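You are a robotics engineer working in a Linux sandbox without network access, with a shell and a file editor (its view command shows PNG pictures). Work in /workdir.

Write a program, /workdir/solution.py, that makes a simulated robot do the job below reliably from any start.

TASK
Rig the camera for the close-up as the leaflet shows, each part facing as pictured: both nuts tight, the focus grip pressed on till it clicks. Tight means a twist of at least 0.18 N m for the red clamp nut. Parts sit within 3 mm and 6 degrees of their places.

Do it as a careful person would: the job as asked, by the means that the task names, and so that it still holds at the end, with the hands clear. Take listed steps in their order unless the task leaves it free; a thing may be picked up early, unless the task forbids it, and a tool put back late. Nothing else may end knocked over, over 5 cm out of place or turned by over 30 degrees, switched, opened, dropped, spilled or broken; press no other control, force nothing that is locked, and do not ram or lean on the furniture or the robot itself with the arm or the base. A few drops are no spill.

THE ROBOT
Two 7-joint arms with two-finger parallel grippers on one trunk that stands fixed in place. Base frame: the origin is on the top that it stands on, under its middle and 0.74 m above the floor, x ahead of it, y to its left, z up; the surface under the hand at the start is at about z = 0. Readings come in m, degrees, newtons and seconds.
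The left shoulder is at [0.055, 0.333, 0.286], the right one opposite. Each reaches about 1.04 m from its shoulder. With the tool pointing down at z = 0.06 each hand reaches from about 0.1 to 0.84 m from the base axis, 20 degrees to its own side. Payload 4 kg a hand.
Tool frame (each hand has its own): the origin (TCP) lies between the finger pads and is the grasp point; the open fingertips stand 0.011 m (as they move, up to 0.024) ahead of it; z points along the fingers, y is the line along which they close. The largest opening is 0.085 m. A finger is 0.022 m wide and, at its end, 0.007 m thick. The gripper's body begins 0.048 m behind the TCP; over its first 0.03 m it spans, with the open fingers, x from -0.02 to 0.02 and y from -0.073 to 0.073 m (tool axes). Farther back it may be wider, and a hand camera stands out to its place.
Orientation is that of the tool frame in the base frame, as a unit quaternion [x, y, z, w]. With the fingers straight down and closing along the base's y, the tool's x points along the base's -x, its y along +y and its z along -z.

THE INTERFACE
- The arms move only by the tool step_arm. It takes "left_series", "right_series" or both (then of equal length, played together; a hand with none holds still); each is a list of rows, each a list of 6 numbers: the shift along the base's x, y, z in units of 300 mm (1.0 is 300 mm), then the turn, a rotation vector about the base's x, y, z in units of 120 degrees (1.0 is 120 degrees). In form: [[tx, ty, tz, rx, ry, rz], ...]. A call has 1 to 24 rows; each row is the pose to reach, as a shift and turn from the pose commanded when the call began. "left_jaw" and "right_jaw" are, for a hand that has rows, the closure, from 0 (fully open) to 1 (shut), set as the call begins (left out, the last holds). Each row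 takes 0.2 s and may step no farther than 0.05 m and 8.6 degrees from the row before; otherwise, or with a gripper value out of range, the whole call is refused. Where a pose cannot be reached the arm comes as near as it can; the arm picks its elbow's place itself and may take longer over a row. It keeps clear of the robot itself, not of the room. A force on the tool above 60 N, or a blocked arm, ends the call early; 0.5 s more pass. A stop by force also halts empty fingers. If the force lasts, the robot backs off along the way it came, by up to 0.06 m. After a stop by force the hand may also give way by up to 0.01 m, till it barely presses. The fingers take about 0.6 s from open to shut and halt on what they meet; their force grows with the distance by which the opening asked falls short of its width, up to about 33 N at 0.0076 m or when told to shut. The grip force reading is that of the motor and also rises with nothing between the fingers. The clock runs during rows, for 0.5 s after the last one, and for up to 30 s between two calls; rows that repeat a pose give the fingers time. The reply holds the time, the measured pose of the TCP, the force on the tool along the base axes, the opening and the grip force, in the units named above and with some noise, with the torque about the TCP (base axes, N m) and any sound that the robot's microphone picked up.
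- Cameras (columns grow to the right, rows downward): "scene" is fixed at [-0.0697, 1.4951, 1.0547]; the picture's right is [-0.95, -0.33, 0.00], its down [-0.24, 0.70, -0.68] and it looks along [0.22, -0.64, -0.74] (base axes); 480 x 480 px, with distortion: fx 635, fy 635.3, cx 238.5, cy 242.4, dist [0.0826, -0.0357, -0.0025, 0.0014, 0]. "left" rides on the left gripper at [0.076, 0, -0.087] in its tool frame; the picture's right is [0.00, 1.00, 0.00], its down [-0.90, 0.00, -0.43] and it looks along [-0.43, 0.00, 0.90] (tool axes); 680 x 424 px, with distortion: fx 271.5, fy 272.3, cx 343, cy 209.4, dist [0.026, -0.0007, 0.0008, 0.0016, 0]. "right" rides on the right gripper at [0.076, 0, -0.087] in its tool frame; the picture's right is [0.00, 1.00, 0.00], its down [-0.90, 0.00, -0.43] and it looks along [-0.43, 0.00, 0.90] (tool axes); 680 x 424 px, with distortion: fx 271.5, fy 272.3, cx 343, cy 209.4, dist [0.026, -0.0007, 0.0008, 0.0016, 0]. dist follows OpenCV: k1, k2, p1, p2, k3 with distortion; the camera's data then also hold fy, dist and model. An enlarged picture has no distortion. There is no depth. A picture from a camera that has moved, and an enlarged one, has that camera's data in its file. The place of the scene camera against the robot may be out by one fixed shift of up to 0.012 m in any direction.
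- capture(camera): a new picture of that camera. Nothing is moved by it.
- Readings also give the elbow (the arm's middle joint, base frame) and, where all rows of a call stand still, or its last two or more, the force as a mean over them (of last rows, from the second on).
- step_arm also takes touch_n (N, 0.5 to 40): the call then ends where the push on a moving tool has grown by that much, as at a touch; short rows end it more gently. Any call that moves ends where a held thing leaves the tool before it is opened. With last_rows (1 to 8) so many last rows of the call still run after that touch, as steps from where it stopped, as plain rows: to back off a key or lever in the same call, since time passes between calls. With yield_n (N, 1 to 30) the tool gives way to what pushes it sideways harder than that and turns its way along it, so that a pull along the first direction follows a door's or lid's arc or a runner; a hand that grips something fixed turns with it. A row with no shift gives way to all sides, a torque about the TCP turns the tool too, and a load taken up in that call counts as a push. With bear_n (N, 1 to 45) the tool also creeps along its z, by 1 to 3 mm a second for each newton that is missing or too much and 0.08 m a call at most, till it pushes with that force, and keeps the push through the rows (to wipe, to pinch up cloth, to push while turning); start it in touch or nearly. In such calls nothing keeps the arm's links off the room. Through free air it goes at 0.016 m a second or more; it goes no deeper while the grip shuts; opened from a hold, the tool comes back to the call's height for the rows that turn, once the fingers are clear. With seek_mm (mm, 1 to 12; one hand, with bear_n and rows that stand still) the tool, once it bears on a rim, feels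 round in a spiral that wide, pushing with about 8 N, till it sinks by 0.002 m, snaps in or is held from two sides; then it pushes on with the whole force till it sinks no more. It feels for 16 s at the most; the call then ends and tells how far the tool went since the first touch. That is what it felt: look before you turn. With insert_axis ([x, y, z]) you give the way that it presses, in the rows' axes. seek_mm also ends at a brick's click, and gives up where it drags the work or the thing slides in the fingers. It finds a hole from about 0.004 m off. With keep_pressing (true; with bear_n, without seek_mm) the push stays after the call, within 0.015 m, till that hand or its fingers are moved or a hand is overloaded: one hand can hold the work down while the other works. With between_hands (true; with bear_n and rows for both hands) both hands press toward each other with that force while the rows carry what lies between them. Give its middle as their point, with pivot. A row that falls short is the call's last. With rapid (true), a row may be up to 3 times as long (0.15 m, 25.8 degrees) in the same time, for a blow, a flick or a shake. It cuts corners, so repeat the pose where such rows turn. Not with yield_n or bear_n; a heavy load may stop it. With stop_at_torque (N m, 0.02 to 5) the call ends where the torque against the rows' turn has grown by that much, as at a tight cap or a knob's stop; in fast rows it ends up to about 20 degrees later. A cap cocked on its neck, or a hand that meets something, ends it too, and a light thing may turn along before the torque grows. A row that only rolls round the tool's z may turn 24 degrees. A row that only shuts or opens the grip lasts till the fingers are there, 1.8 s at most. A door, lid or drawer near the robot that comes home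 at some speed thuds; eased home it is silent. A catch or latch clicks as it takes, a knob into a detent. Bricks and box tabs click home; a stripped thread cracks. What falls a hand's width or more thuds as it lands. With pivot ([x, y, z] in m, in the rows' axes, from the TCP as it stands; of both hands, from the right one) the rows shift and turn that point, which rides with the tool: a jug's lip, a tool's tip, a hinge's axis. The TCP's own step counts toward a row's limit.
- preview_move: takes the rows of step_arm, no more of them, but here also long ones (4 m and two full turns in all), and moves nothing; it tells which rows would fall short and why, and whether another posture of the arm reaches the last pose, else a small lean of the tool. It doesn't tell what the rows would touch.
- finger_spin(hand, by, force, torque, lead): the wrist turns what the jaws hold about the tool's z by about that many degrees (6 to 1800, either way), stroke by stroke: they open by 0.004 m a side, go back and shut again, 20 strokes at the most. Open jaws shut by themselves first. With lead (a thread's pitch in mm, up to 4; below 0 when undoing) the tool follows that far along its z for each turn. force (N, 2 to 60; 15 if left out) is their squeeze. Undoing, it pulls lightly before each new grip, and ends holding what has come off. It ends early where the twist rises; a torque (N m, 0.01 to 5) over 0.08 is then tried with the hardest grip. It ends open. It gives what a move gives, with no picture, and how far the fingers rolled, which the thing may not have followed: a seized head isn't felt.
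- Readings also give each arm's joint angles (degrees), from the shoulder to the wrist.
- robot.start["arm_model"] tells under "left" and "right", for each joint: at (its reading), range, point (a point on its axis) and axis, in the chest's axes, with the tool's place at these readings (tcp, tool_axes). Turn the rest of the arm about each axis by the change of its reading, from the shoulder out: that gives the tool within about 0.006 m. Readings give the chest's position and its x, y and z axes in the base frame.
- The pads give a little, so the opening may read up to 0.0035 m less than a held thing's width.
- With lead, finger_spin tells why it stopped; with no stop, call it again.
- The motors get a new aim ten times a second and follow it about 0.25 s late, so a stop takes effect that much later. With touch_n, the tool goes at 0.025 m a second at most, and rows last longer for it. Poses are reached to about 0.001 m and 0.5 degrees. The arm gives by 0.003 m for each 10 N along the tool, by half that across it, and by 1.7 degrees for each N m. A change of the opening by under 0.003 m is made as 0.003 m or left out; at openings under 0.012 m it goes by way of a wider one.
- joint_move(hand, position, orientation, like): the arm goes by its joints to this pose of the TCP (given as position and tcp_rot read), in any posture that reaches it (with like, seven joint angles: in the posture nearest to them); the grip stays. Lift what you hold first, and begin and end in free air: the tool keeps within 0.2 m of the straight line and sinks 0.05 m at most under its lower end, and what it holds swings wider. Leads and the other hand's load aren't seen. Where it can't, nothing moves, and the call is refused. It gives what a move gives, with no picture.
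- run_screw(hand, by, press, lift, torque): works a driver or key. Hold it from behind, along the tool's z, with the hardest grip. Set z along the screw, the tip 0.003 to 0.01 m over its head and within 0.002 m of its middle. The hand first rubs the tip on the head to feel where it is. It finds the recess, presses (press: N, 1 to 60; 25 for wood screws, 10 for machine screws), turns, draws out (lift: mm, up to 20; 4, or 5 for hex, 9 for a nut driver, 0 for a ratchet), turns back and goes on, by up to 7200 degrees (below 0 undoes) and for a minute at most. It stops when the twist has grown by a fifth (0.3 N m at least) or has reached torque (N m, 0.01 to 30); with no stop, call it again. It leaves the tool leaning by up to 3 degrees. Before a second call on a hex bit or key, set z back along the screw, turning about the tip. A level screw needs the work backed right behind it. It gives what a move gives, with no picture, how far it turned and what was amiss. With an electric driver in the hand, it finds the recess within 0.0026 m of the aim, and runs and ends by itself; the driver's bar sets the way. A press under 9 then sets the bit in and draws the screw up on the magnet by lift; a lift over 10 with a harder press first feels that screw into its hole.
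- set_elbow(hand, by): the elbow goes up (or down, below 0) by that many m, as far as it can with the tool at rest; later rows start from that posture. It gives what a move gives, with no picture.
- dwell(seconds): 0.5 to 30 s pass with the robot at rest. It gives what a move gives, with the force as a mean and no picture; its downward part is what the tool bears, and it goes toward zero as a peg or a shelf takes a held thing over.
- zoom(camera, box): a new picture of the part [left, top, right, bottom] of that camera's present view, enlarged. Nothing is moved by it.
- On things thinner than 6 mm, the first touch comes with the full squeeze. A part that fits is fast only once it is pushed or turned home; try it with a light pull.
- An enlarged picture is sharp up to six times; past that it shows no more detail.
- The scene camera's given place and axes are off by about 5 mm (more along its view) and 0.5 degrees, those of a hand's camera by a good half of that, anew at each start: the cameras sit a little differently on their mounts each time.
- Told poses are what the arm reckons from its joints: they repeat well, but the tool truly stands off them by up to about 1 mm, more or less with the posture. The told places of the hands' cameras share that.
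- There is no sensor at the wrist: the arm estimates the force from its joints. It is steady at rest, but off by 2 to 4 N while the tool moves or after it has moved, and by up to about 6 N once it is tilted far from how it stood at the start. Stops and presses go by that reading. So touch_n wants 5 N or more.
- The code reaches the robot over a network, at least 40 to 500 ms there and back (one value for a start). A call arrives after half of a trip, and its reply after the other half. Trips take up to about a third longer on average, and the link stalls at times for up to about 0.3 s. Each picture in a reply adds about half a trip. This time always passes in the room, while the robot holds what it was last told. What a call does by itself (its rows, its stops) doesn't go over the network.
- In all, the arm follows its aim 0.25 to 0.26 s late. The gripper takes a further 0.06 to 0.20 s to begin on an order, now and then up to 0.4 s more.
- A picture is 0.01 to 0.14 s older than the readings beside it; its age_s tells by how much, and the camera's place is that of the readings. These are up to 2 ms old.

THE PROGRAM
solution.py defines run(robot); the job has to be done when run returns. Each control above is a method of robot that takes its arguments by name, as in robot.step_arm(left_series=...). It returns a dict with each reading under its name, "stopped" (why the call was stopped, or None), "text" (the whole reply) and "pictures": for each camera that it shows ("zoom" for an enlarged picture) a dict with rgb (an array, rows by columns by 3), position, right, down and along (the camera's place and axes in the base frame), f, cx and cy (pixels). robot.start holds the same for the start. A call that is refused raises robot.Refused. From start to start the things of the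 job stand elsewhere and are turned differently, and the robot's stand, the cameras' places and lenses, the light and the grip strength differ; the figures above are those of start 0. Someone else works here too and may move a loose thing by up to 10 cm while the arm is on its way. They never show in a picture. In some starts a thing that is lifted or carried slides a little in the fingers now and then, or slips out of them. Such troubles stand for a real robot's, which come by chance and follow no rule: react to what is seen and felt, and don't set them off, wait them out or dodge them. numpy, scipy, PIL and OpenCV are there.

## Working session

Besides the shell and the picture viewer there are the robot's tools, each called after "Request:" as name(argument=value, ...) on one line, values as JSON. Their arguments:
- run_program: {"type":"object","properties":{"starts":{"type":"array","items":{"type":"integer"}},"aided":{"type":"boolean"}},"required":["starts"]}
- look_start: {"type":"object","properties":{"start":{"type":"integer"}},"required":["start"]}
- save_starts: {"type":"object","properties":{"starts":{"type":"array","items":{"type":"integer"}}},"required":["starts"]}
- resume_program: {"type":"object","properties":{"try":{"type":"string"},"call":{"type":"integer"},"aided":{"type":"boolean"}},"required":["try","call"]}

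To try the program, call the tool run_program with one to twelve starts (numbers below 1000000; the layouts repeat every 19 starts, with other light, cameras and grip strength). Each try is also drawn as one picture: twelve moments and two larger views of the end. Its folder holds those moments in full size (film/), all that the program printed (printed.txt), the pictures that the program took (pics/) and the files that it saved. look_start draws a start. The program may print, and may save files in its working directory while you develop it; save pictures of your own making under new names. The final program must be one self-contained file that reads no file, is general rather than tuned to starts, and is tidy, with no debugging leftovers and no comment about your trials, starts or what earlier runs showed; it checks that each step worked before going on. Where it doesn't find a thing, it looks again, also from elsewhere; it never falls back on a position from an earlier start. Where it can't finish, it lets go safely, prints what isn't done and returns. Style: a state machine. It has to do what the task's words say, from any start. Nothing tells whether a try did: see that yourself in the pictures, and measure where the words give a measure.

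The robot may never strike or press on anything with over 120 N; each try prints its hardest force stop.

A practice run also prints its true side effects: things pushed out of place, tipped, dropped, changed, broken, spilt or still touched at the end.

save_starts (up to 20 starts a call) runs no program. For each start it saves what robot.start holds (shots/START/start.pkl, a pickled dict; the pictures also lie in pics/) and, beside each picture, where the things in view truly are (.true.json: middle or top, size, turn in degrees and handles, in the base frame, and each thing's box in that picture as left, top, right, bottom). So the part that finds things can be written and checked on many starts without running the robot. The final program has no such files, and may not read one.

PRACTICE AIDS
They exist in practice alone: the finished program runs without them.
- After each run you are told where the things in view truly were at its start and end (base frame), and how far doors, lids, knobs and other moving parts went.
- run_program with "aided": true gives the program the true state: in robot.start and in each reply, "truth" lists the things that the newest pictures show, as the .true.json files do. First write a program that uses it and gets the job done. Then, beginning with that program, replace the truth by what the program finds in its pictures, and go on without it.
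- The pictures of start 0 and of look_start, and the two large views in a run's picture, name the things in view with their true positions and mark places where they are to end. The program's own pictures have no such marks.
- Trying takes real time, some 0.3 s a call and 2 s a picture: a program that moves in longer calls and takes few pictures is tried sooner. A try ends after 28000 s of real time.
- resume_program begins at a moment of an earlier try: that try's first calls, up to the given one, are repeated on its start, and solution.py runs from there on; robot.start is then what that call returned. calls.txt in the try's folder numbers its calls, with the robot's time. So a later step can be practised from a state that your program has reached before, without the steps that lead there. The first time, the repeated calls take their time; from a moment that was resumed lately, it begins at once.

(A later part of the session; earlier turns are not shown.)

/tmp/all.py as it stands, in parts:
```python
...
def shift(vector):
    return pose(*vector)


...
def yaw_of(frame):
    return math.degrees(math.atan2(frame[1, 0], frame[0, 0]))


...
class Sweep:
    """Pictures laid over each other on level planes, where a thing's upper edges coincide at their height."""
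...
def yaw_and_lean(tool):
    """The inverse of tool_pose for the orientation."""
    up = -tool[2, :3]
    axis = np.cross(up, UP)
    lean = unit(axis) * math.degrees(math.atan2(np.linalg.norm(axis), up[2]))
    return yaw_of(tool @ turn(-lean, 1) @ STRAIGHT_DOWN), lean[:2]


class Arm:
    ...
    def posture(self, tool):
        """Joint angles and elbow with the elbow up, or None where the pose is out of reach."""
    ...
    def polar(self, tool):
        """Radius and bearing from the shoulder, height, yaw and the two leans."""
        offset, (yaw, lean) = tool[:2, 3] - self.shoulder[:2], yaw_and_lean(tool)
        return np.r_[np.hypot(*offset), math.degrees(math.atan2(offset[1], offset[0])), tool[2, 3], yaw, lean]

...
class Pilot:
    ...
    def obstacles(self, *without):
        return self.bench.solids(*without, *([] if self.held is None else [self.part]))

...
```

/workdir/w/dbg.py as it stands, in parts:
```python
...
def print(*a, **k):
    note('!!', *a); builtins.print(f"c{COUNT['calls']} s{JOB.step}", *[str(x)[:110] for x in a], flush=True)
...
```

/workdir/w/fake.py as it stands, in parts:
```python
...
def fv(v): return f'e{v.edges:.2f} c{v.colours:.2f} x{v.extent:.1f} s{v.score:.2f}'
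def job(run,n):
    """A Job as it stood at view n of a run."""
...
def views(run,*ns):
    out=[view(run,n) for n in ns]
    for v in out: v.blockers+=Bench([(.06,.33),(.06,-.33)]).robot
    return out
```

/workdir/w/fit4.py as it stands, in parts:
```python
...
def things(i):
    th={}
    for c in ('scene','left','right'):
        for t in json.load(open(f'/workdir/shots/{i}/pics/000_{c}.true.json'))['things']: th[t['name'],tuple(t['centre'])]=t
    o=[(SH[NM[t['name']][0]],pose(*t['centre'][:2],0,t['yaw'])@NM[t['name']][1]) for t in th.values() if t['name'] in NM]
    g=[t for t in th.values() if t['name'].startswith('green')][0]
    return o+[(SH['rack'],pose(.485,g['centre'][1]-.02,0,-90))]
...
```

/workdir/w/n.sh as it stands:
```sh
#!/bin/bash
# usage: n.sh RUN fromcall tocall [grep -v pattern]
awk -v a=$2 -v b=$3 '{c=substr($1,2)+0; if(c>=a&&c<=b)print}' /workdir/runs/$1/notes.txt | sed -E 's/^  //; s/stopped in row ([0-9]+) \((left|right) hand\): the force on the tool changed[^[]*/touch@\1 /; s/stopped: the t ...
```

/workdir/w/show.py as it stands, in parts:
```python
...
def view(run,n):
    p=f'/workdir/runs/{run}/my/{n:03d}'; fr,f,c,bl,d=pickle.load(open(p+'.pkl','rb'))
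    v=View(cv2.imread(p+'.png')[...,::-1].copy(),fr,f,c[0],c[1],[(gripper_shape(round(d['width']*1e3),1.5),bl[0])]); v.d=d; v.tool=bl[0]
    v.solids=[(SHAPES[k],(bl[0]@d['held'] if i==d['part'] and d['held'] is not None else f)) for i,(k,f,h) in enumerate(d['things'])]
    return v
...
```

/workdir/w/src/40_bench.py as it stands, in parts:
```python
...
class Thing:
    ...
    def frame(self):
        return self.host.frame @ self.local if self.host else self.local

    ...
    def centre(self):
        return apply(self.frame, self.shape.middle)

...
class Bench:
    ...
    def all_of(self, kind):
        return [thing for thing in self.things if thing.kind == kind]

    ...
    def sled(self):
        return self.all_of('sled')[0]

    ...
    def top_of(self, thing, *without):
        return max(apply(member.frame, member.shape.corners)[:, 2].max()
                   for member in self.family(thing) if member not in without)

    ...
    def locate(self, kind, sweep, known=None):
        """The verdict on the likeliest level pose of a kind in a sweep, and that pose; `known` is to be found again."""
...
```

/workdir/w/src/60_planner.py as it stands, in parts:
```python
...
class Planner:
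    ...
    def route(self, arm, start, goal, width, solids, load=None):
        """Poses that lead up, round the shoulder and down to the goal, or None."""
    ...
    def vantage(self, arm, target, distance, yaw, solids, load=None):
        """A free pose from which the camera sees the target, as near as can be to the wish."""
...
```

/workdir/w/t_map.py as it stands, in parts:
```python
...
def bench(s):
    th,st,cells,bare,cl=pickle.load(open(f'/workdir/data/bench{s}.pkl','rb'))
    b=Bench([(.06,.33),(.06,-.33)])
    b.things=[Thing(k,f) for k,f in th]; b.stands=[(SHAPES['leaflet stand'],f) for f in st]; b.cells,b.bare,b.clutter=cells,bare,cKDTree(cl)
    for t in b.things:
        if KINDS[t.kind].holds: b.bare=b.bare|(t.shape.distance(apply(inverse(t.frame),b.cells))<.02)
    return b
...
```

```bash
cd /workdir; cat w/src/10_geometry.py; ls runs/023_start34 | head; cat runs/023_start34/printed.txt | head -30
```

```text
import math
from collections import Counter
from contextlib import suppress
from dataclasses import dataclass, replace
from functools import cached_property, lru_cache
from itertools import islice, product

import cv2
import numpy as np
from scipy.spatial import cKDTree
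from scipy.spatial.transform import Rotation

MM = 0.001
UP = np.array([0.0, 0.0, 1.0])
DARK, METAL, WHITE, RED, YELLOW, TEAL, PURPLE, GREEN, ORANGE, BLUE, SLATE, HOLE, CHROME, SCREEN = range(14)


# ---------------------------------------------------------------- poses and solids

def pose(x=0.0, y=0.0, z=0.0, yaw=0.0):
    """A 4 x 4 pose: a shift in metres and a turn about z in degrees."""
    c, s = math.cos(math.radians(yaw)), math.sin(math.radians(yaw))
    return np.array([[c, -s, 0, x], [s, c, 0, y], [0, 0, 1, z], [0, 0, 0, 1.0]])


def shift(vector):
    return pose(*vector)


def turn(axis, degrees):
    result = np.eye(4)
    result[:3, :3] = Rotation.from_rotvec(np.asarray(axis, float) * degrees, degrees=True).as_matrix()
    return result


def inverse(frame):
    result = np.eye(4)
    result[:3, :3] = frame[:3, :3].T
    result[:3, 3] = -frame[:3, :3].T @ frame[:3, 3]
    return result


def apply(frame, points):
    return np.asarray(points) @ frame[:3, :3].T + frame[:3, 3]


def nudged(frame, step):
    """The frame shifted by step[:3] and turned about its own origin by the rotation vector step[3:]."""
    result = frame.copy()
    result[:3, :3] = Rotation.from_rotvec(step[3:6]).as_matrix() @ frame[:3, :3]
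    result[:3, 3] += step[:3]
    return result


def difference(start, end):
    """The step with which `nudged` takes start to end."""
    spin = Rotation.from_matrix(end[:3, :3] @ start[:3, :3].T).as_rotvec()
    return np.r_[end[:3, 3] - start[:3, 3], spin]


def apart(first, second):
    """Distance (m) and angle (degrees) between two poses."""
    step = difference(first, second)
    return np.linalg.norm(step[:3]), math.degrees(np.linalg.norm(step[3:]))


def yaw_of(frame):
    return math.degrees(math.atan2(frame[1, 0], frame[0, 0]))


def tilt_of(frame):
    """The angle in degrees between a frame's z and the vertical."""
    return math.degrees(math.acos(np.clip(frame[2, 2], -1, 1)))


def raised(frame, height, way=UP):
    return shift(way * height) @ frame


def swivelled(frame, point, axis, degrees):
    """The frame turned about a line through a point; both are given in the base frame."""
    return shift(point) @ turn(axis, degrees) @ shift(-point) @ frame


def wrap(degrees):
    return (degrees + 180.0) % 360.0 - 180.0


def unit(vectors):
    return vectors / np.maximum(np.linalg.norm(vectors, axis=-1, keepdims=True), 1e-12)


def box(x, y, z, tint, taper=(0, 0)):
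    """A convex solid as two rings of corners (mm); the taper narrows the top."""
    def ring(height, dx, dy):
        x0, x1, y0, y1 = x[0] + dx, x[1] - dx, y[0] + dy, y[1] - dy
        return [(x0, y0, height), (x1, y0, height), (x1, y1, height), (x0, y1, height)]
    return np.array(ring(z[0], 0, 0), float), np.array(ring(z[1], *taper), float), tint


def drum(axis, middle, radius, span, tint, end_radius=None, sides=24):
    """A cylinder or cone along x (axis 0) or z (axis 2); middle holds the two other coordinates."""
    angles = np.arange(sides) * 2 * math.pi / sides

    def ring(r, at):
        a, b, c = middle[0] + r * np.cos(angles), middle[1] + r * np.sin(angles), np.full(sides, float(at))
        return np.stack([c, a, b] if axis == 0 else [a, b, c], axis=1)
    return ring(radius, span[0]), ring(end_radius or radius, span[1]), tint


def both(half):
    return (-half, half)


class Shape:
    """A rigid thing made of convex solids, in its own frame; its edges are rounded by `fillet` mm."""

    def __init__(self, solids, fillet=0.0):
        self.fillet = fillet * MM
        self.rings = [(low * MM, high * MM) for low, high, _ in solids]
        normals, offsets, tints, starts, edges, bounds = [], [], [], [], [], []
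        for low, high, tint in solids:
            low, high, n, first = low * MM, high * MM, len(low), len(normals)
            corners = np.vstack([low, high])
            faces = [np.array([low[i], low[(i + 1) % n], high[(i + 1) % n], high[i]]) for i in range(n)]
            for face in faces + [low, high]:
                spokes = face - face.mean(0)
                normal = unit(np.cross(spokes, np.roll(spokes, -1, 0)).sum(0) * 1e12)
                normal *= np.sign(normal @ (face.mean(0) - corners.mean(0)))
                normals.append(normal)
                offsets.append(normal @ face.mean(0))
                tints.append(tint)
            for i in range(n):
                j = (i + 1) % n
                edges.append((low[i], high[i], first + (i - 1) % n, first + i, n > 8))
                edges.append((low[i], low[j], first + i, first + n, False))
                edges.append((high[i], high[j], first + i, first + n + 1, False))
            starts.append(first)
            bounds.append((corners.min(0), corners.max(0)))
        self.normals, self.offsets, self.tints = np.array(normals), np.array(offsets), np.array(tints)
        self.starts, self.bounds = np.array(starts), np.array(bounds)
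        self.tails, self.heads, self.left, self.right, self.smooth = (np.array(v) for v in zip(*edges))
        self.vertices = np.vstack([ring for rings in self.rings for ring in rings])
        self.low, self.high = self.bounds[:, 0].min(0), self.bounds[:, 1].max(0)
        self.middle = (self.low + self.high) / 2
        self.radius = np.linalg.norm(self.high - self.low) / 2
        self.corners = np.stack(np.meshgrid(*zip(self.low, self.high)), -1).reshape(-1, 3)

    def distance(self, points):
        """A lower bound on each point's distance from the shape, below zero inside it."""
        return np.maximum.reduceat(points @ self.normals.T - self.offsets, self.starts, axis=1).min(1)

    def grounded(self, frame):
        """The frame lifted or lowered till the shape touches the table."""
        return raised(frame, -apply(frame, self.vertices)[:, 2].min())

    def skin(self, spacing):
        """Points spread over the surface of the solids."""
        points = []
        for low, high in self.rings:
            ring = np.hstack([low, high])
            lengths = np.r_[0, np.cumsum(np.linalg.norm(np.roll(low, -1, 0) - low, axis=1))]
            marks = np.arange(0, lengths[-1], spacing)
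            if len(low) <= 8:
                marks = np.r_[marks, lengths[:-1]]
            ring = np.stack([np.interp(marks, lengths, np.r_[column, column[0]]) for column in ring.T], 1)
            rows = int(np.linalg.norm(high - low, axis=1).max() / spacing) + 2
            points += [ring[:, :3] + (ring[:, 3:] - ring[:, :3]) * t for t in np.linspace(0, 1, rows)]
            for cap in (ring[:, :3], ring[:, 3:]):
                rows = int(np.linalg.norm(cap - cap.mean(0), axis=1).min() / spacing) + 1
                points += [cap.mean(0) + (cap - cap.mean(0)) * t for t in np.arange(rows) / rows]
        points = np.vstack(points)
        return points[np.unique(np.round(points / spacing * 2), axis=0, return_index=True)[1]]

    @cached_property
    def probe(self):
        """Points spread over the faces, away from the edges, for checking colours."""
        random, points = np.random.default_rng(0), []
        for low, high in self.rings:
            after, later = np.roll(low, -1, 0), np.roll(high, -1, 0)
            hubs = [np.tile(ring.mean(0), (len(low), 1)) for ring in (low, high)]
            for a, b, c in ((low, after, high), (after, later, high), (hubs[0], low, after), (hubs[1], high, later)):
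                areas = np.linalg.norm(np.cross(b - a, c - a), axis=1) * 90 / self.radius ** 2
                index = np.repeat(np.arange(len(a)), (areas + random.random(len(a))).astype(int))
                mix = random.dirichlet((1.5, 1.5, 1.5), len(index))
                points.append(a[index] * mix[:, :1] + b[index] * mix[:, 1:2] + c[index] * mix[:, 2:])
        return np.vstack(points)

    def cast(self, eye, rays):
        """For unit rays from the eye: the distance to the first hit (inf if none) and the face hit."""
        depth, face = np.full(len(rays), np.inf), np.zeros(len(rays), int)
        near = np.linalg.norm(np.cross(rays, self.middle - eye), axis=1) < self.radius + MM
        if near.any():
            slope = rays[near] @ self.normals.T
            reach = (self.offsets - self.normals @ eye) / np.where(np.abs(slope) < 1e-9, 1e-9, slope)
            entering = np.where(slope <= -1e-9, reach, -np.inf)
            enter = np.maximum.reduceat(entering, self.starts, axis=1)
            leave = np.minimum.reduceat(np.where(slope > -1e-9, reach, np.inf), self.starts, axis=1)
            enter[(enter > leave) | (enter < 0)] = np.inf
            solid = enter.argmin(1)
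            depth[near] = enter.min(1)
            own = np.searchsorted(self.starts, np.arange(len(self.normals)), 'right') - 1 == solid[:, None]
            face[near] = np.where(own, entering, -np.inf).argmax(1)
        return depth, face

    def outline(self, eye, spacing):
        """Points on the edges that can be seen from the eye, with their directions."""
        facing = self.normals @ eye > self.offsets
        a, b = facing[self.left], facing[self.right]
        chosen = np.flatnonzero(np.where(self.smooth, a != b, a | b) & (self.tints[self.left] < CHROME))
        lengths = np.linalg.norm(self.heads - self.tails, axis=1)[chosen]
        marks = np.arange(spacing / 2, lengths.sum(), spacing)
        index = np.searchsorted(np.cumsum(lengths), marks)
        share = 1 - (np.cumsum(lengths)[index] - marks) / lengths[index]
        edge = chosen[index]
        along = self.heads[edge] - self.tails[edge]
        points = self.tails[edge] + along * share[:, None]
        rays, distance = unit(points - eye), np.linalg.norm(points - eye, axis=1)
        aside = unit(np.cross(along, rays)) * 0.15 * MM
        depth, face = self.cast(eye, np.vstack([rays, unit(points + aside - eye), unit(points - aside - eye)]))
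        (own, one, two), (_, face1, face2) = np.minimum(depth, 9).reshape(3, -1), face.reshape(3, -1)
        seam = ((np.abs(one - two) < 2 * MM) & (self.tints[face1] == self.tints[face2])
                & ((self.normals[face1] * self.normals[face2]).sum(1) > 0.95))
        keep = (own > distance - 0.3 * MM) & ~seam
        left, right = self.normals[self.left[edge]], self.normals[self.right[edge]]
        outward = np.where((a != b)[edge, None], unit(aside), unit(left + right))
        outward *= np.sign((outward * (left + right)).sum(1))[:, None]
        inset = np.maximum((outward * (left + right)).sum(1) - 1, 0) * (np.abs((left * right).sum(1)) < 0.1)
        inset *= self.tints[self.left[edge]] != HOLE
        return (points - outward * (inset * self.fillet)[:, None])[keep], unit(along[keep])
calls.txt
film
film.png
log.txt
my
notes.txt
pics
printed.txt
solution.py
c214 s3 retry: the clamp does not go in
c288 s3 retry: the clamp does not go in
c309 s3 grasp: the left arm stopped: stopped in row 4 (left hand): the held thing left the tool; the commanded pose is
c408 s3 retry: the clamp does not go in
c500 s3 retry: the clamp does not go in
c574 s3 retry: the clamp does not go in
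c668 s3 retry: the clamp does not go in
c742 s3 retry: the clamp does not go in
c834 s3 retry: the clamp does not go in
c908 s3 retry: the clamp does not go in
c908 s3 not fitted: clamp, nut, nut, grip, camera, lens, cartridge, battery, hood, orange, green, bar, microphone, flo
END 1390.0 {'calls': 913, 'looks': 216} cpu 205 MB 253
```

```bash
cd /workdir; w/n.sh 023_start34 0 230 'load|sled' | head -60; cat w/show.py | head -50
```

```text
c53 v21 == t=145 step 0 rod right l24/24 tilt 0/0 w15 open 33/23 cost 1.7 
c57 v23 inspect [e0.84 c0.92 x1.8 s0.75] [e0.80 c0.92 x0.8 s0.68] (0.0003 0.163) [486 363.1 13.8]
c60 v23 gripped None 0.0147 35.200 [-0.1 -0.1 -0.1 0.1 -2.7 3.3]
c61 v24 in hand [e0.71 c0.52 x0.7 s0.41] [0.5 0.1 0] [0 0 0.1]
c70 v27 inserted 0 None [-0.2 0 -0.1 1 0.9 2] [1.7, 0.1, -1.0]
c71 v28 settle 0.600
c76 v30 appraise [e0.77 c0.93 x1.8 s0.69] [0.1 -0.1 -0.5] [e0.85 c0.93 x1.8 s0.77] [1.3 0.2 -1.8] 1.223
c80 v30 == t=198 step 1 rod left l0/0 tilt 0/0 w15 open 33/20 cost 0.5 
c84 v32 inspect [e0.90 c0.95 x1.8 s0.83] [e0.85 c0.99 x0.8 s0.76] (0.0007 0.0679) [440.8 365 12.9]
c87 v32 gripped None 0.0147 34.800 [0.6 0.1 0.4 -2.8 0 4.6]
c88 v33 in hand [e0.95 c0.99 x0.5 s0.79] [0 0.6 0.1] [0 0 0]
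c97 v36 inserted 0 None [-0.2 0.2 0 0.5 2.9 0.2] [0.9, -0.1, 0.3]
c98 v37 settle -0.0510
c103 v39 appraise [e0.89 c0.95 x1.8 s0.82] [0.2 0 0.1] [e0.90 c0.95 x1.8 s0.83] [0.9 0 0.1] 0.614
c103 v39 == t=234 step 2 clamp left l0/0 tilt 0/0 w24 open 42/32 cost 0.4 
c107 v41 inspect [e0.83 c0.80 x2.0 s0.68] [e0.69 c0.90 x1.0 s0.58] (0.0007 0.172) [302.8 544.3 0.1]
c110 v41 gripped None 0.0240 34.500 [-0.1 -0.9 -0.1 -2.1 -3.9 -1.1]
c111 v42 in hand [e0.97 c0.91 x1.0 s0.83] [-0.3 0.5 -0.2] [0 -0.3 0.3]
c120 v45 inserted 0 it touched something [0.4 -0.2 7 1.8 1.2 2.3] [-0.4, -1.2, 2.3]
c121 v45 pushed it touched something [0.6 -0.4 6.6 1.8 1.2 2.3]
c122 v46 settle 6.404
c127 v47 inserted 1 None [0.1 -0.3 -0.3 1.7 0.1 -2.4] [-0.4, -2.5, 0.1]
c128 v48 settle -0.0609
c131 v49 appraise [e0.96 c0.92 x1.0 s0.83] [0.5 -0.1 0.6] [e0.97 c0.91 x1.0 s0.83] [0.6 -0.2 1] 0.941
c132 v49 == t=287 step 3 clamp right l0/0 tilt 0/0 w24 open 42/42 cost 3.5 STAGE
c136 v51 inspect [e0.95 c0.74 x2.0 s0.74] [e0.92 c0.78 x1.0 s0.71] (0.0012 0.0530) [170.2 182.8 0.4]
c139 v51 gripped None 0.0240 34.800 [-0.4 0.5 -0.1 1.9 -0.8 -1.7]
c140 v52 in hand [e0.96 c0.61 x1.0 s0.64] [-0.2 -0.3 0.1] [0 0.1 0]
c148 v54 inserted 0 it touched something [0.6 0.4 12.2 0.9 -4.1 2.9] [2.1, 0.6, 1.6]
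c153 v55 inserted 1 it touched something [-0.2 0.5 12.2 -2.2 1.6 -1.5] [0.8, 1.1, 1.9]
c158 v56 inserted 2 it touched something [0 0.7 12.3 -2.8 1.6 -1.4] [0.3, 0.9, 0.5]
c163 v57 inserted 3 it touched something [0.5 -0.1 12.4 -2.7 1.6 -4.5] [-0.1, 0.3, 1.1]
c168 v58 inserted 4 it touched something [-0.2 1 12.3 -1.3 0.3 3.7] [-0.2, 0.8, 0.6]
c173 v59 inserted 5 it touched something [-0.1 0.1 11.8 3.9 3.2 6.4] [-0.3, -1.1, 2.3]
c178 v60 inserted 6 it touched something [0 0.5 12.1 -0.5 -1 -2.2] [0.8, -0.2, 1.4]
c183 v61 inserted 7 it touched something [0.3 0.2 12.2 1.1 -1 -2.2] [0.7, 0.0, 1.1]
c188 v62 inserted 8 it touched something [0 -0.2 12.2 5.2 0.4 -2.2] [0.2, -0.4, 0.5]
c193 v63 inserted 9 it touched something [0.1 0.3 12.2 1.9 -5.3 7.9] [0.7, -0.4, 0.4]
c198 v64 inserted 10 it touched something [0.3 0.3 12.3 4.7 0.4 -2.2] [0.0, -0.6, 1.1]
c203 v65 inserted 11 it touched something [-0.3 0.4 12 1.4 0.5 -1] [0.4, -0.1, 1.0]
c208 v66 inserted 12 it touched something [-0.2 0.5 12.2 1.1 0.6 -0.9] [0.1, 0.3, 0.0]
c213 v67 inserted 13 it touched something [0.1 0.8 12.2 1.3 0.7 -0.9] [1.4, 0.1, 0.3]
c214 v67 !! retry: the clamp does not go in
c222 v69 inserted 0 it touched something [0.3 0.2 12.2 0.5 0.7 -0.8] [0.6, -0.4, 0.0]
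c227 v70 inserted 1 it touched something [-0.1 0.6 12.2 1 0.7 -0.8] [1.2, -1.2, 0.5]
exec(open('/workdir/w/ld.py').read())
def view(run,n):
    p=f'/workdir/runs/{run}/my/{n:03d}'; fr,f,c,bl,d=pickle.load(open(p+'.pkl','rb'))
    v=View(cv2.imread(p+'.png')[...,::-1].copy(),fr,f,c[0],c[1],[(gripper_shape(round(d['width']*1e3),1.5),bl[0])]); v.d=d; v.tool=bl[0]
    v.solids=[(SHAPES[k],(bl[0]@d['held'] if i==d['part'] and d['held'] is not None else f)) for i,(k,f,h) in enumerate(d['things'])]
    return v
def overlay(v,sc=1):
    img=cv2.resize(v.rgb,(680*sc,424*sc)) if tuple(v.size)!=(680*sc,424*sc) else v.rgb.copy()
    k=img.shape[1]/v.size[0]
    allS=v.solids+[(gripper_shape(round(v.d['width']*1e3)),v.tool)]
    for i,(sh,fr) in enumerate(allS):
        px=np.linalg.norm(apply(fr,sh.middle)-v.eye)/v.f
        p,_=sh.outline(apply(inverse(fr),v.eye),max(5*px,sh.radius/200)); p=apply(fr,p); p=p[v.inside(v.project(p))]
        p=p[~hidden(v.eye,p,allS[:i]+allS[i+1:])]
        for q in v.project(p):
            x,y=int(round((q[0]+.5)*k-.5)),int(round((q[1]+.5)*k-.5))
            img[y:y+2,x:x+2]=(255,0,255) if i==v.d['part'] else (0,255,255) if i==len(allS)-1 else (0,255,0)
    return img
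if __name__=='__main__':
    raw=sys.argv[1]=='-r'; a=sys.argv[1+raw:]; ims=[]
    for x in a:
        if not x.isdigit(): run=x; continue
        v=view(run,int(x)); im=cv2.resize(v.rgb,(680,424)) if raw else overlay(v)
        cv2.putText(im,f"{run[:3]}/{run[9:]} v{x} {v.d['state']}",(4,14),0,.5,(255,255,0)); ims.append(im)
    save('/workdir/w/a.png',grid(ims,2 if len(ims)<5 else 3))
```

```bash
cd /workdir; python3 w/show.py 023_start34 53 54 2 4
```

```text
(no output)
```

View /workdir/w/a.png

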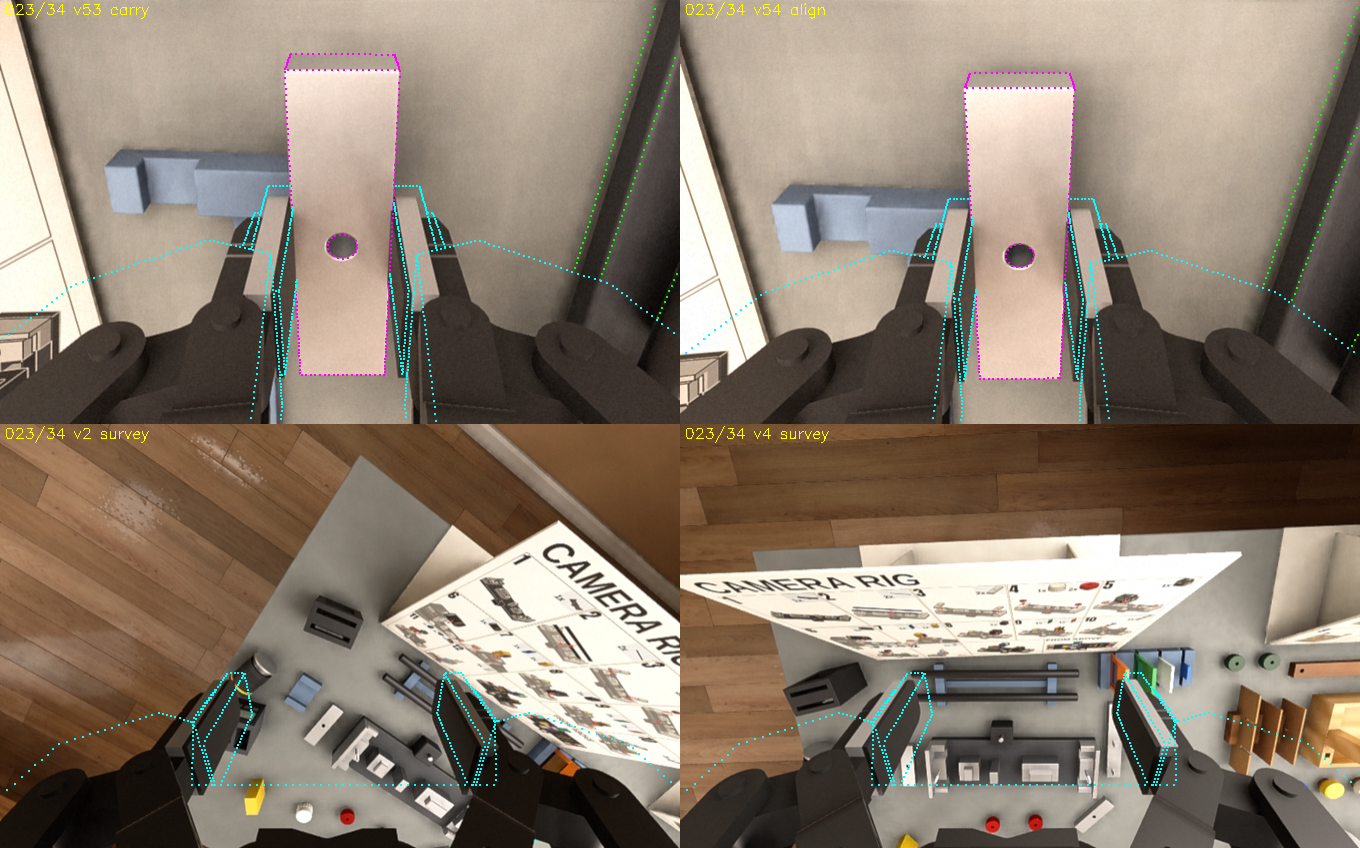

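```bash
cd /workdir; cat w/t_plan.py | head -60; cat > /tmp/t1.py <<'E'
exec(open('/workdir/w/fake.py').read())
import glob
for run in sorted(glob.glob('/workdir/runs/023_start*')):
    run=run.split('/')[-1]
    n=1
    while view(run,n).d['state']=='survey': n+=1
    j=job(run,n); b=j.bench
    vs=views(run,*range(1,n))
    r=b.all_of('rod rack'); rods=b.all_of('rod')
    mid=np.mean([t.frame[:3,3] for t in rods],0)
    for t in r: b.things.remove(t)
    sw=Sweep(vs,mid-.06,mid+.06,.16)
    v,f=b.locate('rod rack',sw)
    print(run,len(r),len(b.all_of('card rack')),fv(v),(f[:3,3]-mid)*1e3 if f is not None else None,round(yaw_of(f)),[round(t.frame[2,3]*1e3) for t in rods])
E
python3 /tmp/t1.py
```

```text
exec(open('/workdir/w/t_map.py').read().split("if __name__")[0])
class Rob:
    def __init__(s,n): s.start=pickle.load(open(f'/workdir/shots/{n}/start.pkl','rb'))
def park(arm,y):
    az=100 if arm.side=='left' else math.degrees(math.asin(np.clip((y-0.62+0.33)/0.27,-0.87,0.77)))
    return arm.at_polar(0.3 if arm.side=='left' else .27,az,.36,az+180)
def setpose(arm,t):
    arm.link.reply={**arm.link.reply,arm.side+'_position':t[:3,3],arm.side+'_tcp_rot':Rotation.from_matrix(t[:3,:3]).as_quat(),arm.side+'_joint angles':(arm.posture(t) or [np.zeros(7)])[0]}; arm.aim=t
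for s in map(int,sys.argv[1:]):
    b=bench(s); link=Link(Rob(s)); arms=[Arm(link,'left'),Arm(link,'right')]
    for a in arms: setpose(a,park(a,b.sled.frame[1,3]))
    P=Planner(b,arms); out=[]; t0=time.time(); last=arms[0]
    for kind,hk,at in LEAFLET:
        for rep in range(4):
            parts=[t for t in b.all_of(kind) if t.host is None]
            if not parts: out.append(f'{kind}:MISSING'); break
            host=b.all_of(hk)[0]; seat=shift(np.array(at)*MM)
            ms=[m for m in (P.plan(p,host,seat) for p in parts) if m]
            if not ms: ms=[m for m in (P.clearing(p,host,seat) for p in parts) if m]
            if not ms:
                out.append(f'{kind}:NOPLAN({len(P.fittings(parts[0],host,seat))})'); parts[0].put(host.frame@seat,host); break
            m=min(ms,key=lambda m:m.cost); fl=''
            if m.arm is not last:
                if not P.route(last,last.aim,P.rests[last],.085,b.solids()): fl+=' NOPARK'
                setpose(last,P.rests[last]); last=m.arm
            tool=m.part.frame@m.grasp.tool
            if not P.route(m.arm,m.arm.aim,raised(tool,BACK_OFF,m.entry.way),m.entry.opening,b.solids()): fl+=' NOROUTE1'
            setpose(m.arm,raised(raised(tool,m.entry.straight),BACK_OFF,m.entry.way))
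            hov=raised(m.goal@m.grasp.tool,m.exit.straight+KINDS[kind].drop*MM)
            if not P.route(m.arm,m.arm.aim,hov,m.grasp.width,b.solids(m.part),(m.part.shape,inverse(m.grasp.tool))): fl+=' NOROUTE2'
            setpose(m.arm,raised(m.goal@m.grasp.tool,BACK_OFF,m.exit.way))
            if m.cost>.9 or fl or not m.host: out.append(f"{m.part.kind}:{m.arm.side[0]}{'' if m.host else ' STAGE'} l{180-tilt_of(m.part.frame@m.grasp.tool):.0f} w{m.grasp.width*1e3:.0f} c{m.cost:.1f} q{m.arm.posture(tool)[0][6]:.0f}{fl}")
            m.part.put(m.goal,m.host)
            if m.host: break
    print(s,f'{time.time()-t0:.0f}s',' | '.join(out),flush=True)
023_start30 1 1 e0.66 c0.88 x7.6 s0.59 [  0.037  -0.26  -13.274] 90 [14, 14]
023_start31 1 1 e0.58 c0.83 x7.8 s0.50 [ -1.459   0.465 -13.346] 90 [13, 13]
023_start32 1 1 e0.70 c0.89 x7.3 s0.64 [ -0.674   0.226 -13.3  ] 90 [13, 13]
023_start33 1 1 e0.75 c0.91 x7.6 s0.69 [ -0.965  -0.043 -13.387] 90 [13, 13]
023_start34 0 1 e0.58 c0.86 x7.6 s0.52 [ -0.716   0.114 -13.341] 88 [13, 14]
023_start35 1 1 e0.67 c0.79 x8.6 s0.56 [ -3.403  -0.177 -13.415] 90 [14, 14]
023_start36 1 1 e0.80 c0.90 x7.0 s0.73 [ -0.881  -0.165 -14.011] 90 [14, 14]
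023_start37 1 1 e0.71 c0.94 x7.5 s0.67 [ -0.457   0.332 -12.846] 90 [13, 13]
023_start38 1 1 e0.66 c0.79 x7.6 s0.56 [  0.005   0.427 -13.522] 90 [14, 14]
023_start44 0 1 e0.58 c0.80 x7.8 s0.50 [ -0.228   0.495 -13.292] 89 [13, 13]
023_start47 1 1 e0.76 c0.90 x7.3 s0.70 [ -0.599  -0.394 -13.294] 90 [13, 13]
023_start48 1 1 e0.70 c0.88 x7.8 s0.63 [ -0.566  -0.028 -13.423] 90 [14, 14]
```

```bash
cd /workdir; cat runs/023_start37/printed.txt | head -5; grep -n "" runs/023_start37/log.txt | tail -12 | cut -c1-220; cat runs/023_start44/printed.txt | head; w/n.sh 023_start44 100 230 | head -40
```

```text
c107 s3 choose: there is no free way
c109 s3 choose: there is no free way
c111 s3 choose: there is no free way
c113 s3 choose: there is no free way
c115 s3 choose: there is no free way
115:115 t=250.7 choose zoom {'camera': 'right', 'box': [202, 120, 475, 290]} p=[0.1997, 0.392, 0.07] F=[-0.8, 0.3, 0.0] w=0.0851 q=[74.6, 65.4, 1.6, 41.5, -14.4, 64.5, -124.0] 
116:116 t=255.4 choose step_arm {'right_series': 1, 'right_jaw': 0.0} p=[0.1997, 0.3919, 0.0698] F=[-1.1, 0.5, 0.2] w=0.0851 q=[74.6, 64.7, 1.5, 43.2, -14.5, 62.8, -123.6] 
117:117 t=255.4 choose zoom {'camera': 'right', 'box': [203, 119, 476, 289]} p=[0.1997, 0.3919, 0.0698] F=[-1.1, 0.5, 0.2] w=0.0851 q=[74.6, 64.7, 1.5, 43.2, -14.5, 62.8, -123.6] 
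118:118 t=260.2 choose step_arm {'right_series': 1, 'right_jaw': 0.0} p=[0.2003, 0.3908, 0.0699] F=[-1.3, 0.1, 0.2] w=0.0851 q=[74.4, 64.7, 1.3, 43.2, -14.5, 62.9, -123.0] 
119:119 t=260.2 choose zoom {'camera': 'right', 'box': [205, 122, 475, 290]} p=[0.2003, 0.3908, 0.0699] F=[-1.3, 0.1, 0.2] w=0.0851 q=[74.4, 64.7, 1.3, 43.2, -14.5, 62.9, -123.0] 
120:120 t=265.0 choose step_arm {'right_series': 1, 'right_jaw': 0.0} p=[0.1998, 0.3918, 0.0696] F=[-1.0, -0.3, 0.1] w=0.0851 q=[74.4, 65.1, 1.3, 42.3, -14.7, 63.7, -123.6] 
121:121 t=265.0 choose zoom {'camera': 'right', 'box': [202, 120, 475, 289]} p=[0.1998, 0.3918, 0.0696] F=[-1.0, -0.3, 0.1] w=0.0851 q=[74.4, 65.1, 1.3, 42.3, -14.7, 63.7, -123.6] 
122:122 t=269.8 choose step_arm {'right_series': 1, 'right_jaw': 0.0} p=[0.1997, 0.3921, 0.0696] F=[-1.0, -0.1, 0.5] w=0.0851 q=[74.6, 65.4, 1.6, 41.5, -14.5, 64.5, -124.0] 
123:123 t=269.8 choose zoom {'camera': 'right', 'box': [202, 120, 475, 290]} p=[0.1997, 0.3921, 0.0696] F=[-1.0, -0.1, 0.5] w=0.0851 q=[74.6, 65.4, 1.6, 41.5, -14.5, 64.5, -124.0] 
124:124 t=274.6 choose step_arm {'right_series': 1, 'right_jaw': 0.0} p=[0.2001, 0.3907, 0.0692] F=[-0.9, 0.2, 0.4] w=0.0851 q=[74.7, 65.0, 1.6, 42.4, -14.2, 63.8, -123.4] 
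125:125 t=274.6 choose zoom {'camera': 'right', 'box': [204, 123, 474, 292]} p=[0.2001, 0.3907, 0.0692] F=[-0.9, 0.2, 0.4] w=0.0851 q=[74.7, 65.0, 1.6, 42.4, -14.2, 63.8, -123.4] 
126:126 t=279.5 finish step_arm {'right_series': 17, 'right_jaw': 0.0} p=[0.232, -0.1213, 0.3604] F=[-0.5, 1.0, 1.5] w=0.0851 q=[36.1, -5.5, -12.3, 101.7, -1.2, 83.7, 2.0] 
c164 s2 insert: the clamp has left the hand
c180 s2 choose: no hand can take the clamp
c187 s2 choose: no hand can take the clamp
c194 s2 choose: no hand can take the clamp
c201 s2 choose: no hand can take the clamp
c208 s2 choose: no hand can take the clamp
c215 s2 choose: no hand can take the clamp
c222 s2 choose: no hand can take the clamp
c229 s2 choose: no hand can take the clamp
c236 s2 choose: no hand can take the clamp
c104 v41 sled 0.743 [0.1 -0.2 0.2 -0.8 -0.5 -0.8]
c104 v41 appraise [e0.78 c0.94 x1.9 s0.70] [0 -0.1 -0.3] [e0.79 c0.95 x1.9 s0.72] [2 0.5 1.9] 1.759
c119 v47 calibrated right clamp [-0.5 -0.2 3.1 -6.2 0.9 1.1] [167.1 178.5 0] 62.606
c119 v47 == t=234 step 2 clamp right l0/0 tilt 0/0 w24 open 42/42 cost 3.5 STAGE
c123 v49 inspect [e0.98 c0.78 x2.0 s0.79] [e0.98 c0.90 x1.0 s0.82] (0.0004 0.0307) [166.8 178.7 0]
c126 v49 gripped None 0.0239 31.000 [-0.4 0.1 -0.2 -0.3 -1.8 0.3]
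c127 v50 in hand [e0.96 c0.88 x1.0 s0.80] [-0.2 -0.4 -0.1] [0 -0.2 0]
c130 v51 load [e0.96 c0.85 x1.0 s0.78] 1.683 [0 0 -0.2] [0 0.3 0]
c133 v52 load [e0.97 c0.89 x1.0 s0.81] 1.784 [0 0 0.1] [0 -0.1 0]
c135 v52 inserted 0 None [0 0.1 0 0 -5.9 0.7] [-0.6, 0.1, -0.5]
c138 v52 == t=265 step 2 clamp left l0/0 tilt 0/0 w24 open 42/32 cost 0.1 
c143 v54 inspect [e0.89 c0.78 x2.0 s0.71] [e0.81 c0.84 x1.0 s0.65] (0.0018 0.138) [193.7 32.1 0.5]
c146 v54 gripped None 0.0239 31.000 [-0.1 -0.1 0.4 -1.4 1.3 0.4]
c147 v55 in hand [e0.94 c0.62 x1.0 s0.63] [-0.1 -0.1 0.3] [0 0.3 -0.1]
c151 v56 load [e0.95 c0.74 x1.0 s0.70] 1.538 [0 0 1.1] [0 0.2 0.1]
c152 v57 sled 0.751 [0.2 -0.2 -0.1 0 1.1 -0.2]
c155 v58 load [e0.97 c0.82 x1.0 s0.77] 1.699 [-0.2 -0.1 0.4] [0 -0.3 0]
c155 v58 sled 0.828 [0.2 0 0 0 -0.5 -0.1]
c157 v58 inserted 0 it touched something [0.2 0.1 7.1 1.1 -3.4 3.4] [0.2, 0.1, 1.3]
c158 v58 pushed it touched something [0.2 0.1 7.1 1.1 -3.4 3.4]
c159 v59 load [e0.99 c0.71 x1.0 s0.71] 1.554 [-0.1 0 0.1] [0 0 0]
c159 v59 settle 7.416
c162 v60 load [e0.96 c0.82 x1.0 s0.76] 1.693 [-0.1 0 0.2] [0 -0.1 0]
c162 v60 sled 0.782 [0 -0.2 0.1 0.1 -0.3 0.9]
c164 v60 inserted 1 stopped in row 5 (left hand): the held thing left the tool; the commanded pose is now the measured one [-0.3 -0.4 19.9 -6.9 -0.4 2.4] [0.2, 0.2, 0.3]
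c164 v60 !! insert: the clamp has left the hand
c173 v63 looked round [] [('clamp', array([154.1, 435.5, 6]), 0.0001586342681257046), ('clamp', array([345.6, 494.1, 49]), 153.2734842074831)]
c180 v66 sled 0.710 [-0.4 0.4 0 0.4 -0.1 -0.4]
c180 v66 !! choose: no hand can take the clamp
c187 v69 looked round [] [('clamp', array([154.1, 435.5, 6]), 0.0001586342681257046), ('clamp', array([345.9, 492.2, 43.8]), 177.49709722580184)]
c187 v69 !! choose: no hand can take the clamp
c194 v72 looked round [] [('clamp', array([154.1, 435.5, 6]), 0.0001586342681257046), ('clamp', array([345.9, 492.1, 43.7]), 176.98562836562746)]
c194 v72 !! choose: no hand can take the clamp
c201 v75 looked round [] [('clamp', array([154.1, 435.5, 6]), 0.0001586342681257046), ('clamp', array([345.8, 492 , 43.5]), 175.8621551573688)]
c201 v75 !! choose: no hand can take the clamp
c208 v78 looked round [] [('clamp', array([154.1, 435.5, 6]), 0.0001586342681257046), ('clamp', array([345.8, 491.9, 43.2]), 174.39557977600555)]
c208 v78 !! choose: no hand can take the clamp
c215 v81 looked round [] [('clamp', array([154.1, 435.5, 6]), 0.0001586342681257046), ('clamp', array([345.9, 492.2, 43.6]), 176.6320253210457)]
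c215 v81 !! choose: no hand can take the clamp
c222 v84 looked round [] [('clamp', array([154.1, 435.5, 6]), 0.0001586342681257046), ('clamp', array([345.9, 492.1, 43.8]), 176.11230400912058)]
```

```bash
cd /workdir; python3 w/show.py -r 023_start35 216 223 023_start47 120 023_start32 152
```

```text
(no output)
```

View /workdir/w/a.png

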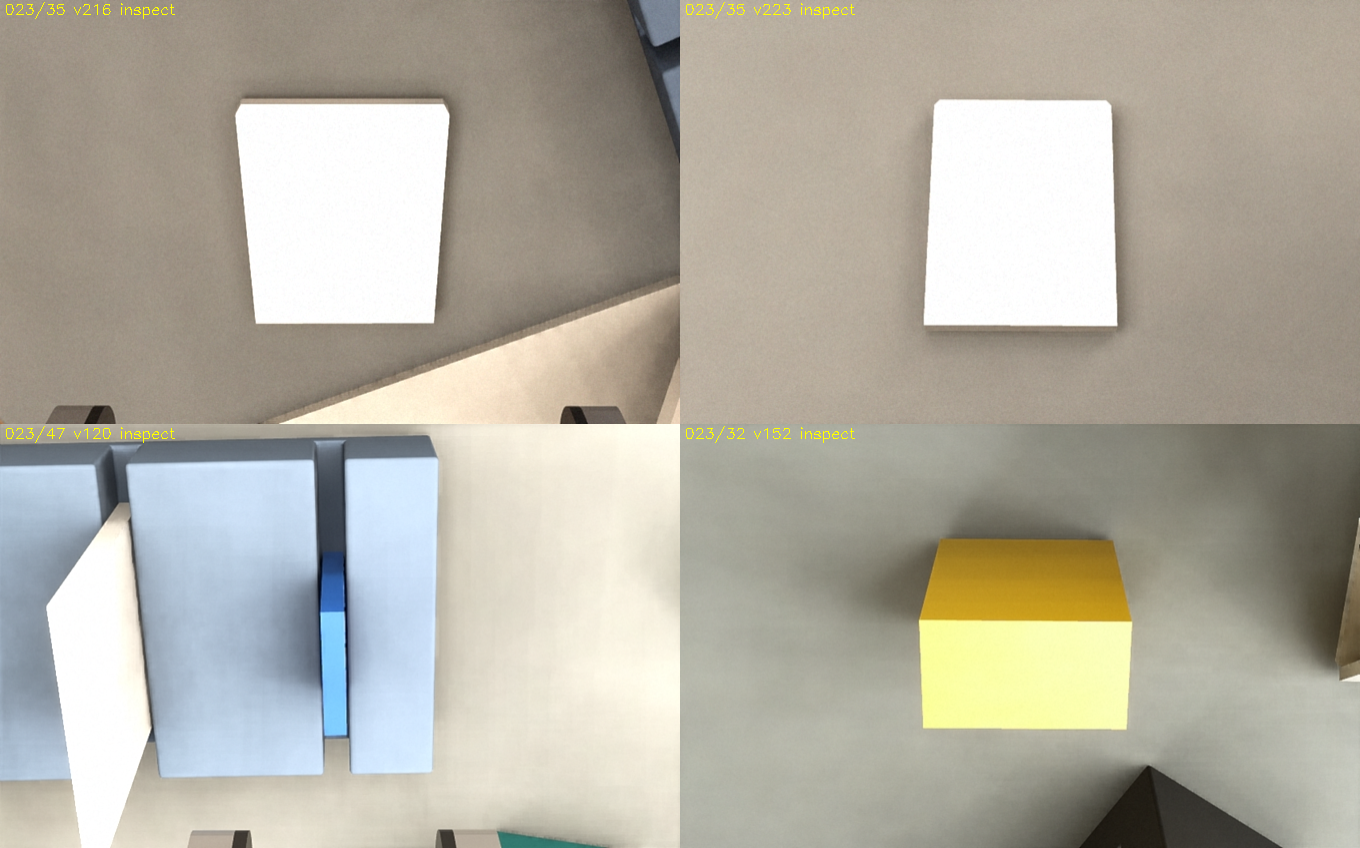

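```bash
cd /workdir; grep -E "== .*(battery|cartridge|diffuser|clamp|green|orange).*tilt ([3-9][0-9]|1[0-9][0-9])/" runs/02*/notes.txt | cut -c1-170; ls runs | tr '\n' ' '; cat shots/0/pics/*scene.true.json 2>/dev/null | head -c 1500; ls shots/0 shots/0/pics
```

```text
runs/023_start35/notes.txt:  c630 v214 == t=1735 step 18 diffuser left l15/15 tilt 90/90 w44 open 62/62 cost 7.1 STAGE
runs/023_start35/notes.txt:  c642 v216 == t=1786 step 18 diffuser right l15/15 tilt 90/90 w44 open 62/62 cost 7.9 STAGE
runs/023_start35/notes.txt:  c664 v221 == t=1842 step 18 diffuser left l45/45 tilt 90/0 w44 open 62/52 cost 3.9 
runs/023_start35/notes.txt:  c695 v233 == t=1935 step 18 diffuser left l45/45 tilt 90/0 w44 open 62/52 cost 3.8 
runs/023_start35/notes.txt:  c714 v239 == t=2001 step 18 diffuser right l45/45 tilt 90/0 w44 open 62/52 cost 4.9 
runs/023_start47/notes.txt:  c631 v214 == t=1586 step 18 diffuser left l42/45 tilt 177/90 w44 open 62/62 cost 11.7 STAGE
002_start9 003_start9 004_start9 005_start9 006_start0 006_start16 007_start0 008_start0 009_start0 010_start0 011_start0 012_start0 013_start0 013_start1 013_start10 013_start11 013_start2 013_start3 013_start4 013_start5 013_start6 013_start7 013_start8 013_start9 014_start12 014_start13 014_start14 014_start15 014_start16 014_start17 014_start18 015_start1 015_start9 016_start3 017_start9 018_start9 019_start3 020_start9 021_start0 021_start1 021_start2 021_start3 021_start4 021_start5 021_start7 021_start8 022_start20 022_start21 022_start22 022_start23 022_start24 022_start25 022_start26 022_start27 022_start28 022_start29 023_start30 023_start31 023_start32 023_start33 023_start34 023_start35 023_start36 023_start37 023_start38 023_start44 023_start47 023_start48 {"time_s": 0.0, "things": [{"name": "camera sled",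 "centre": [0.352, 0.66, 0.032], "size": [0.31, 0.136, 0.064], "yaw": -90.0, "tilt": 0, "foot_top_z": [0.0, 0.064], "box": [129, 190, 228, 313]}, {"name": "carbon rod", "centre": [0.453, 0.66, 0.013], "size": [0.292, 0.015, 0.015], "yaw": -90.0, "tilt": 6, "foot_top_z": [0.005, 0.022], "box": [116, 196, 178, 292]}, {"name": "rod clamp", "centre": [0.14, 0.715, 0.006], "size": [0.024, 0.09, 0.012], "yaw": 139.0, "tilt": 0, "foot_top_z": [0.0, 0.012], "box": [253, 285, 295, 313]}, {"name": "carbon rod", "centre": [0.498, 0.66, 0.013], "size": [0.292, 0.015, 0.015], "yaw": -90.0, "tilt": 6, "foot_top_z": [0.005, 0.022], "box": [96, 192, 160, 287]}, {"name": "rod clamp", "centre": [0.151, 0.609, 0.006], "size": [0.024, 0.09, 0.012], "yaw": -65.0, "tilt": 0, "foot_top_z": [0.0, 0.012], "box": [263, 254, 306, 269]}, {"name": "film camera", "centre": [0.108, 0.906, 0.041], "size": [0.081, 0.058, 0.081], "yaw": -152.0, "tilt": 0, "foot_top_z": [0.0, 0.081], "box": [237, 346, 286, 398]}, {"name": "macro lens", "centre": [0.433, 0.883, 0.025], "size": [0.064, 0.05, 0.05], "yaw": -126.0, "tilt": 1, "foot_top_z": [-0.001, 0.05], "box": [89, 300, 129, 333]}, {"name": "filter hood", "centre": [0.414, 0.985, 0.039], "size": [0.048, 0.076, 0.078], "yaw": -9.0, "tilt": 0, "foot_top_z": [0.0, 0.078], "box": [64, 327, 117, 391]}, {"name": "orange lens filter", "centre": [0.485, 0.46, 0.047], "size": [0.006, 0.06, 0.085], "yaw": -90.0, "tilt": 0,shots/0:
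pics
start.pkl

shots/0/pics:
000_left.json
000_left.png
000_left.true.json
000_right.json
000_right.png
000_right.true.json
000_scene.json
000_scene.png
000_scene.true.json
```

```bash
cd /workdir; cat > /tmp/t2.py <<'E'
exec(open('/workdir/w/fake.py').read())
import glob
n=len(glob.glob('/workdir/runs/023_start37/my/*.png'))
j=job('023_start37',n); arm=j.arm; P=j.planner; part=j.part
print(part.kind,part.centre, j.bench.sled.centre, arm.posture(arm.tool)[0])
bearing=arm.polar(shift(part.centre))[1]
h=j.bench.top_of(part)-part.centre[2]
for d,a in [(h+.06,a) for a in (-135,-45,45,135)]+[(h+.17,a) for a in (90,-90)]:
    t=P.vantage(arm,part.centre,d,bearing+180+a,j.obstacles())
    if t is None: print(a,None); continue
    r=P.route(arm,arm.tool,t,.085,j.obstacles())
    r2=P.route(arm,P.rests[arm],t,.085,j.obstacles())
    print(a,t[:3,3],yaw_and_lean(t),arm.posture(t)[0],bool(r),bool(r2))
E
python3 /tmp/t2.py; w/n.sh 023_start37 90 110
```

```text
clamp [0.19  0.406 0.006] [0.353 0.61  0.032] [  74.311   65.354    0.      41.799  -12.473   64.03  -124.333]
-135 [0.2   0.392 0.07 ] (124.96961740095696, array([ -0., -15.])) [  74.185   65.18     0.      42.203  -12.937   63.594 -124.358] True True
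-45 [0.202 0.389 0.069] (-145.03038259904304, array([18.,  0.])) [ 72.936  63.384   0.     47.368 -16.509  59.019 -30.694] False True
45 [0.2   0.392 0.07 ] (-55.03038259904305, array([-0., 15.])) [ 74.185  65.18    0.     42.203 -12.937  63.594  55.642] False True
135 [0.207 0.394 0.069] (54.96961740095697, array([-18.,   0.])) [ 71.402  70.879   0.     30.254 -17.925  74.371 167.752] False True
90 [0.219 0.371 0.176] (-50.030382599043065, array([-0., 15.])) [ 71.749  58.886   0.     36.308 -13.045  77.104  60.285] False True
-90 [0.219 0.371 0.176] (129.96961740095696, array([ -0., -15.])) [  71.749   58.886    0.      36.308  -13.045   77.104 -119.715] True True
c90 v35 in hand [e0.96 c0.70 x1.0 s0.69] [0 -0.3 -0.2] [0 -0.4 -0.3]
c94 v36 load [e0.95 c0.72 x1.0 s0.70] 1.546 [0.1 -0.1 -0.2] [0 0.2 0.1]
c95 v37 sled 0.723 [0 -0.6 0.1 0.2 0.2 -1.7]
c98 v38 load [e0.92 c0.78 x1.0 s0.71] 1.601 [0.1 -0.1 0] [0 0 0]
c98 v38 sled 0.790 [0.1 0.1 0.2 0.4 -0.4 3.3]
c100 v38 inserted 0 None [0.1 0.1 0.1 2.4 -1.6 -1.1] [-0.4, -2.2, 0.6]
c101 v39 load [e0.96 c0.68 x0.9 s0.67] 1.475 [0.1 0 -0.2] [0 0.2 0]
c101 v39 settle 0.105
c104 v40 sled 0.758 [0.2 -0.2 -0.1 -0.1 0.1 -1]
c104 v40 appraise [e0.94 c0.91 x1.0 s0.80] [0 -0.1 0] [e0.87 c0.91 x0.9 s0.74] [0.2 -0.3 4.8] 8.419
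c107 v41 !! choose: there is no free way
c109 v42 !! choose: there is no free way
```

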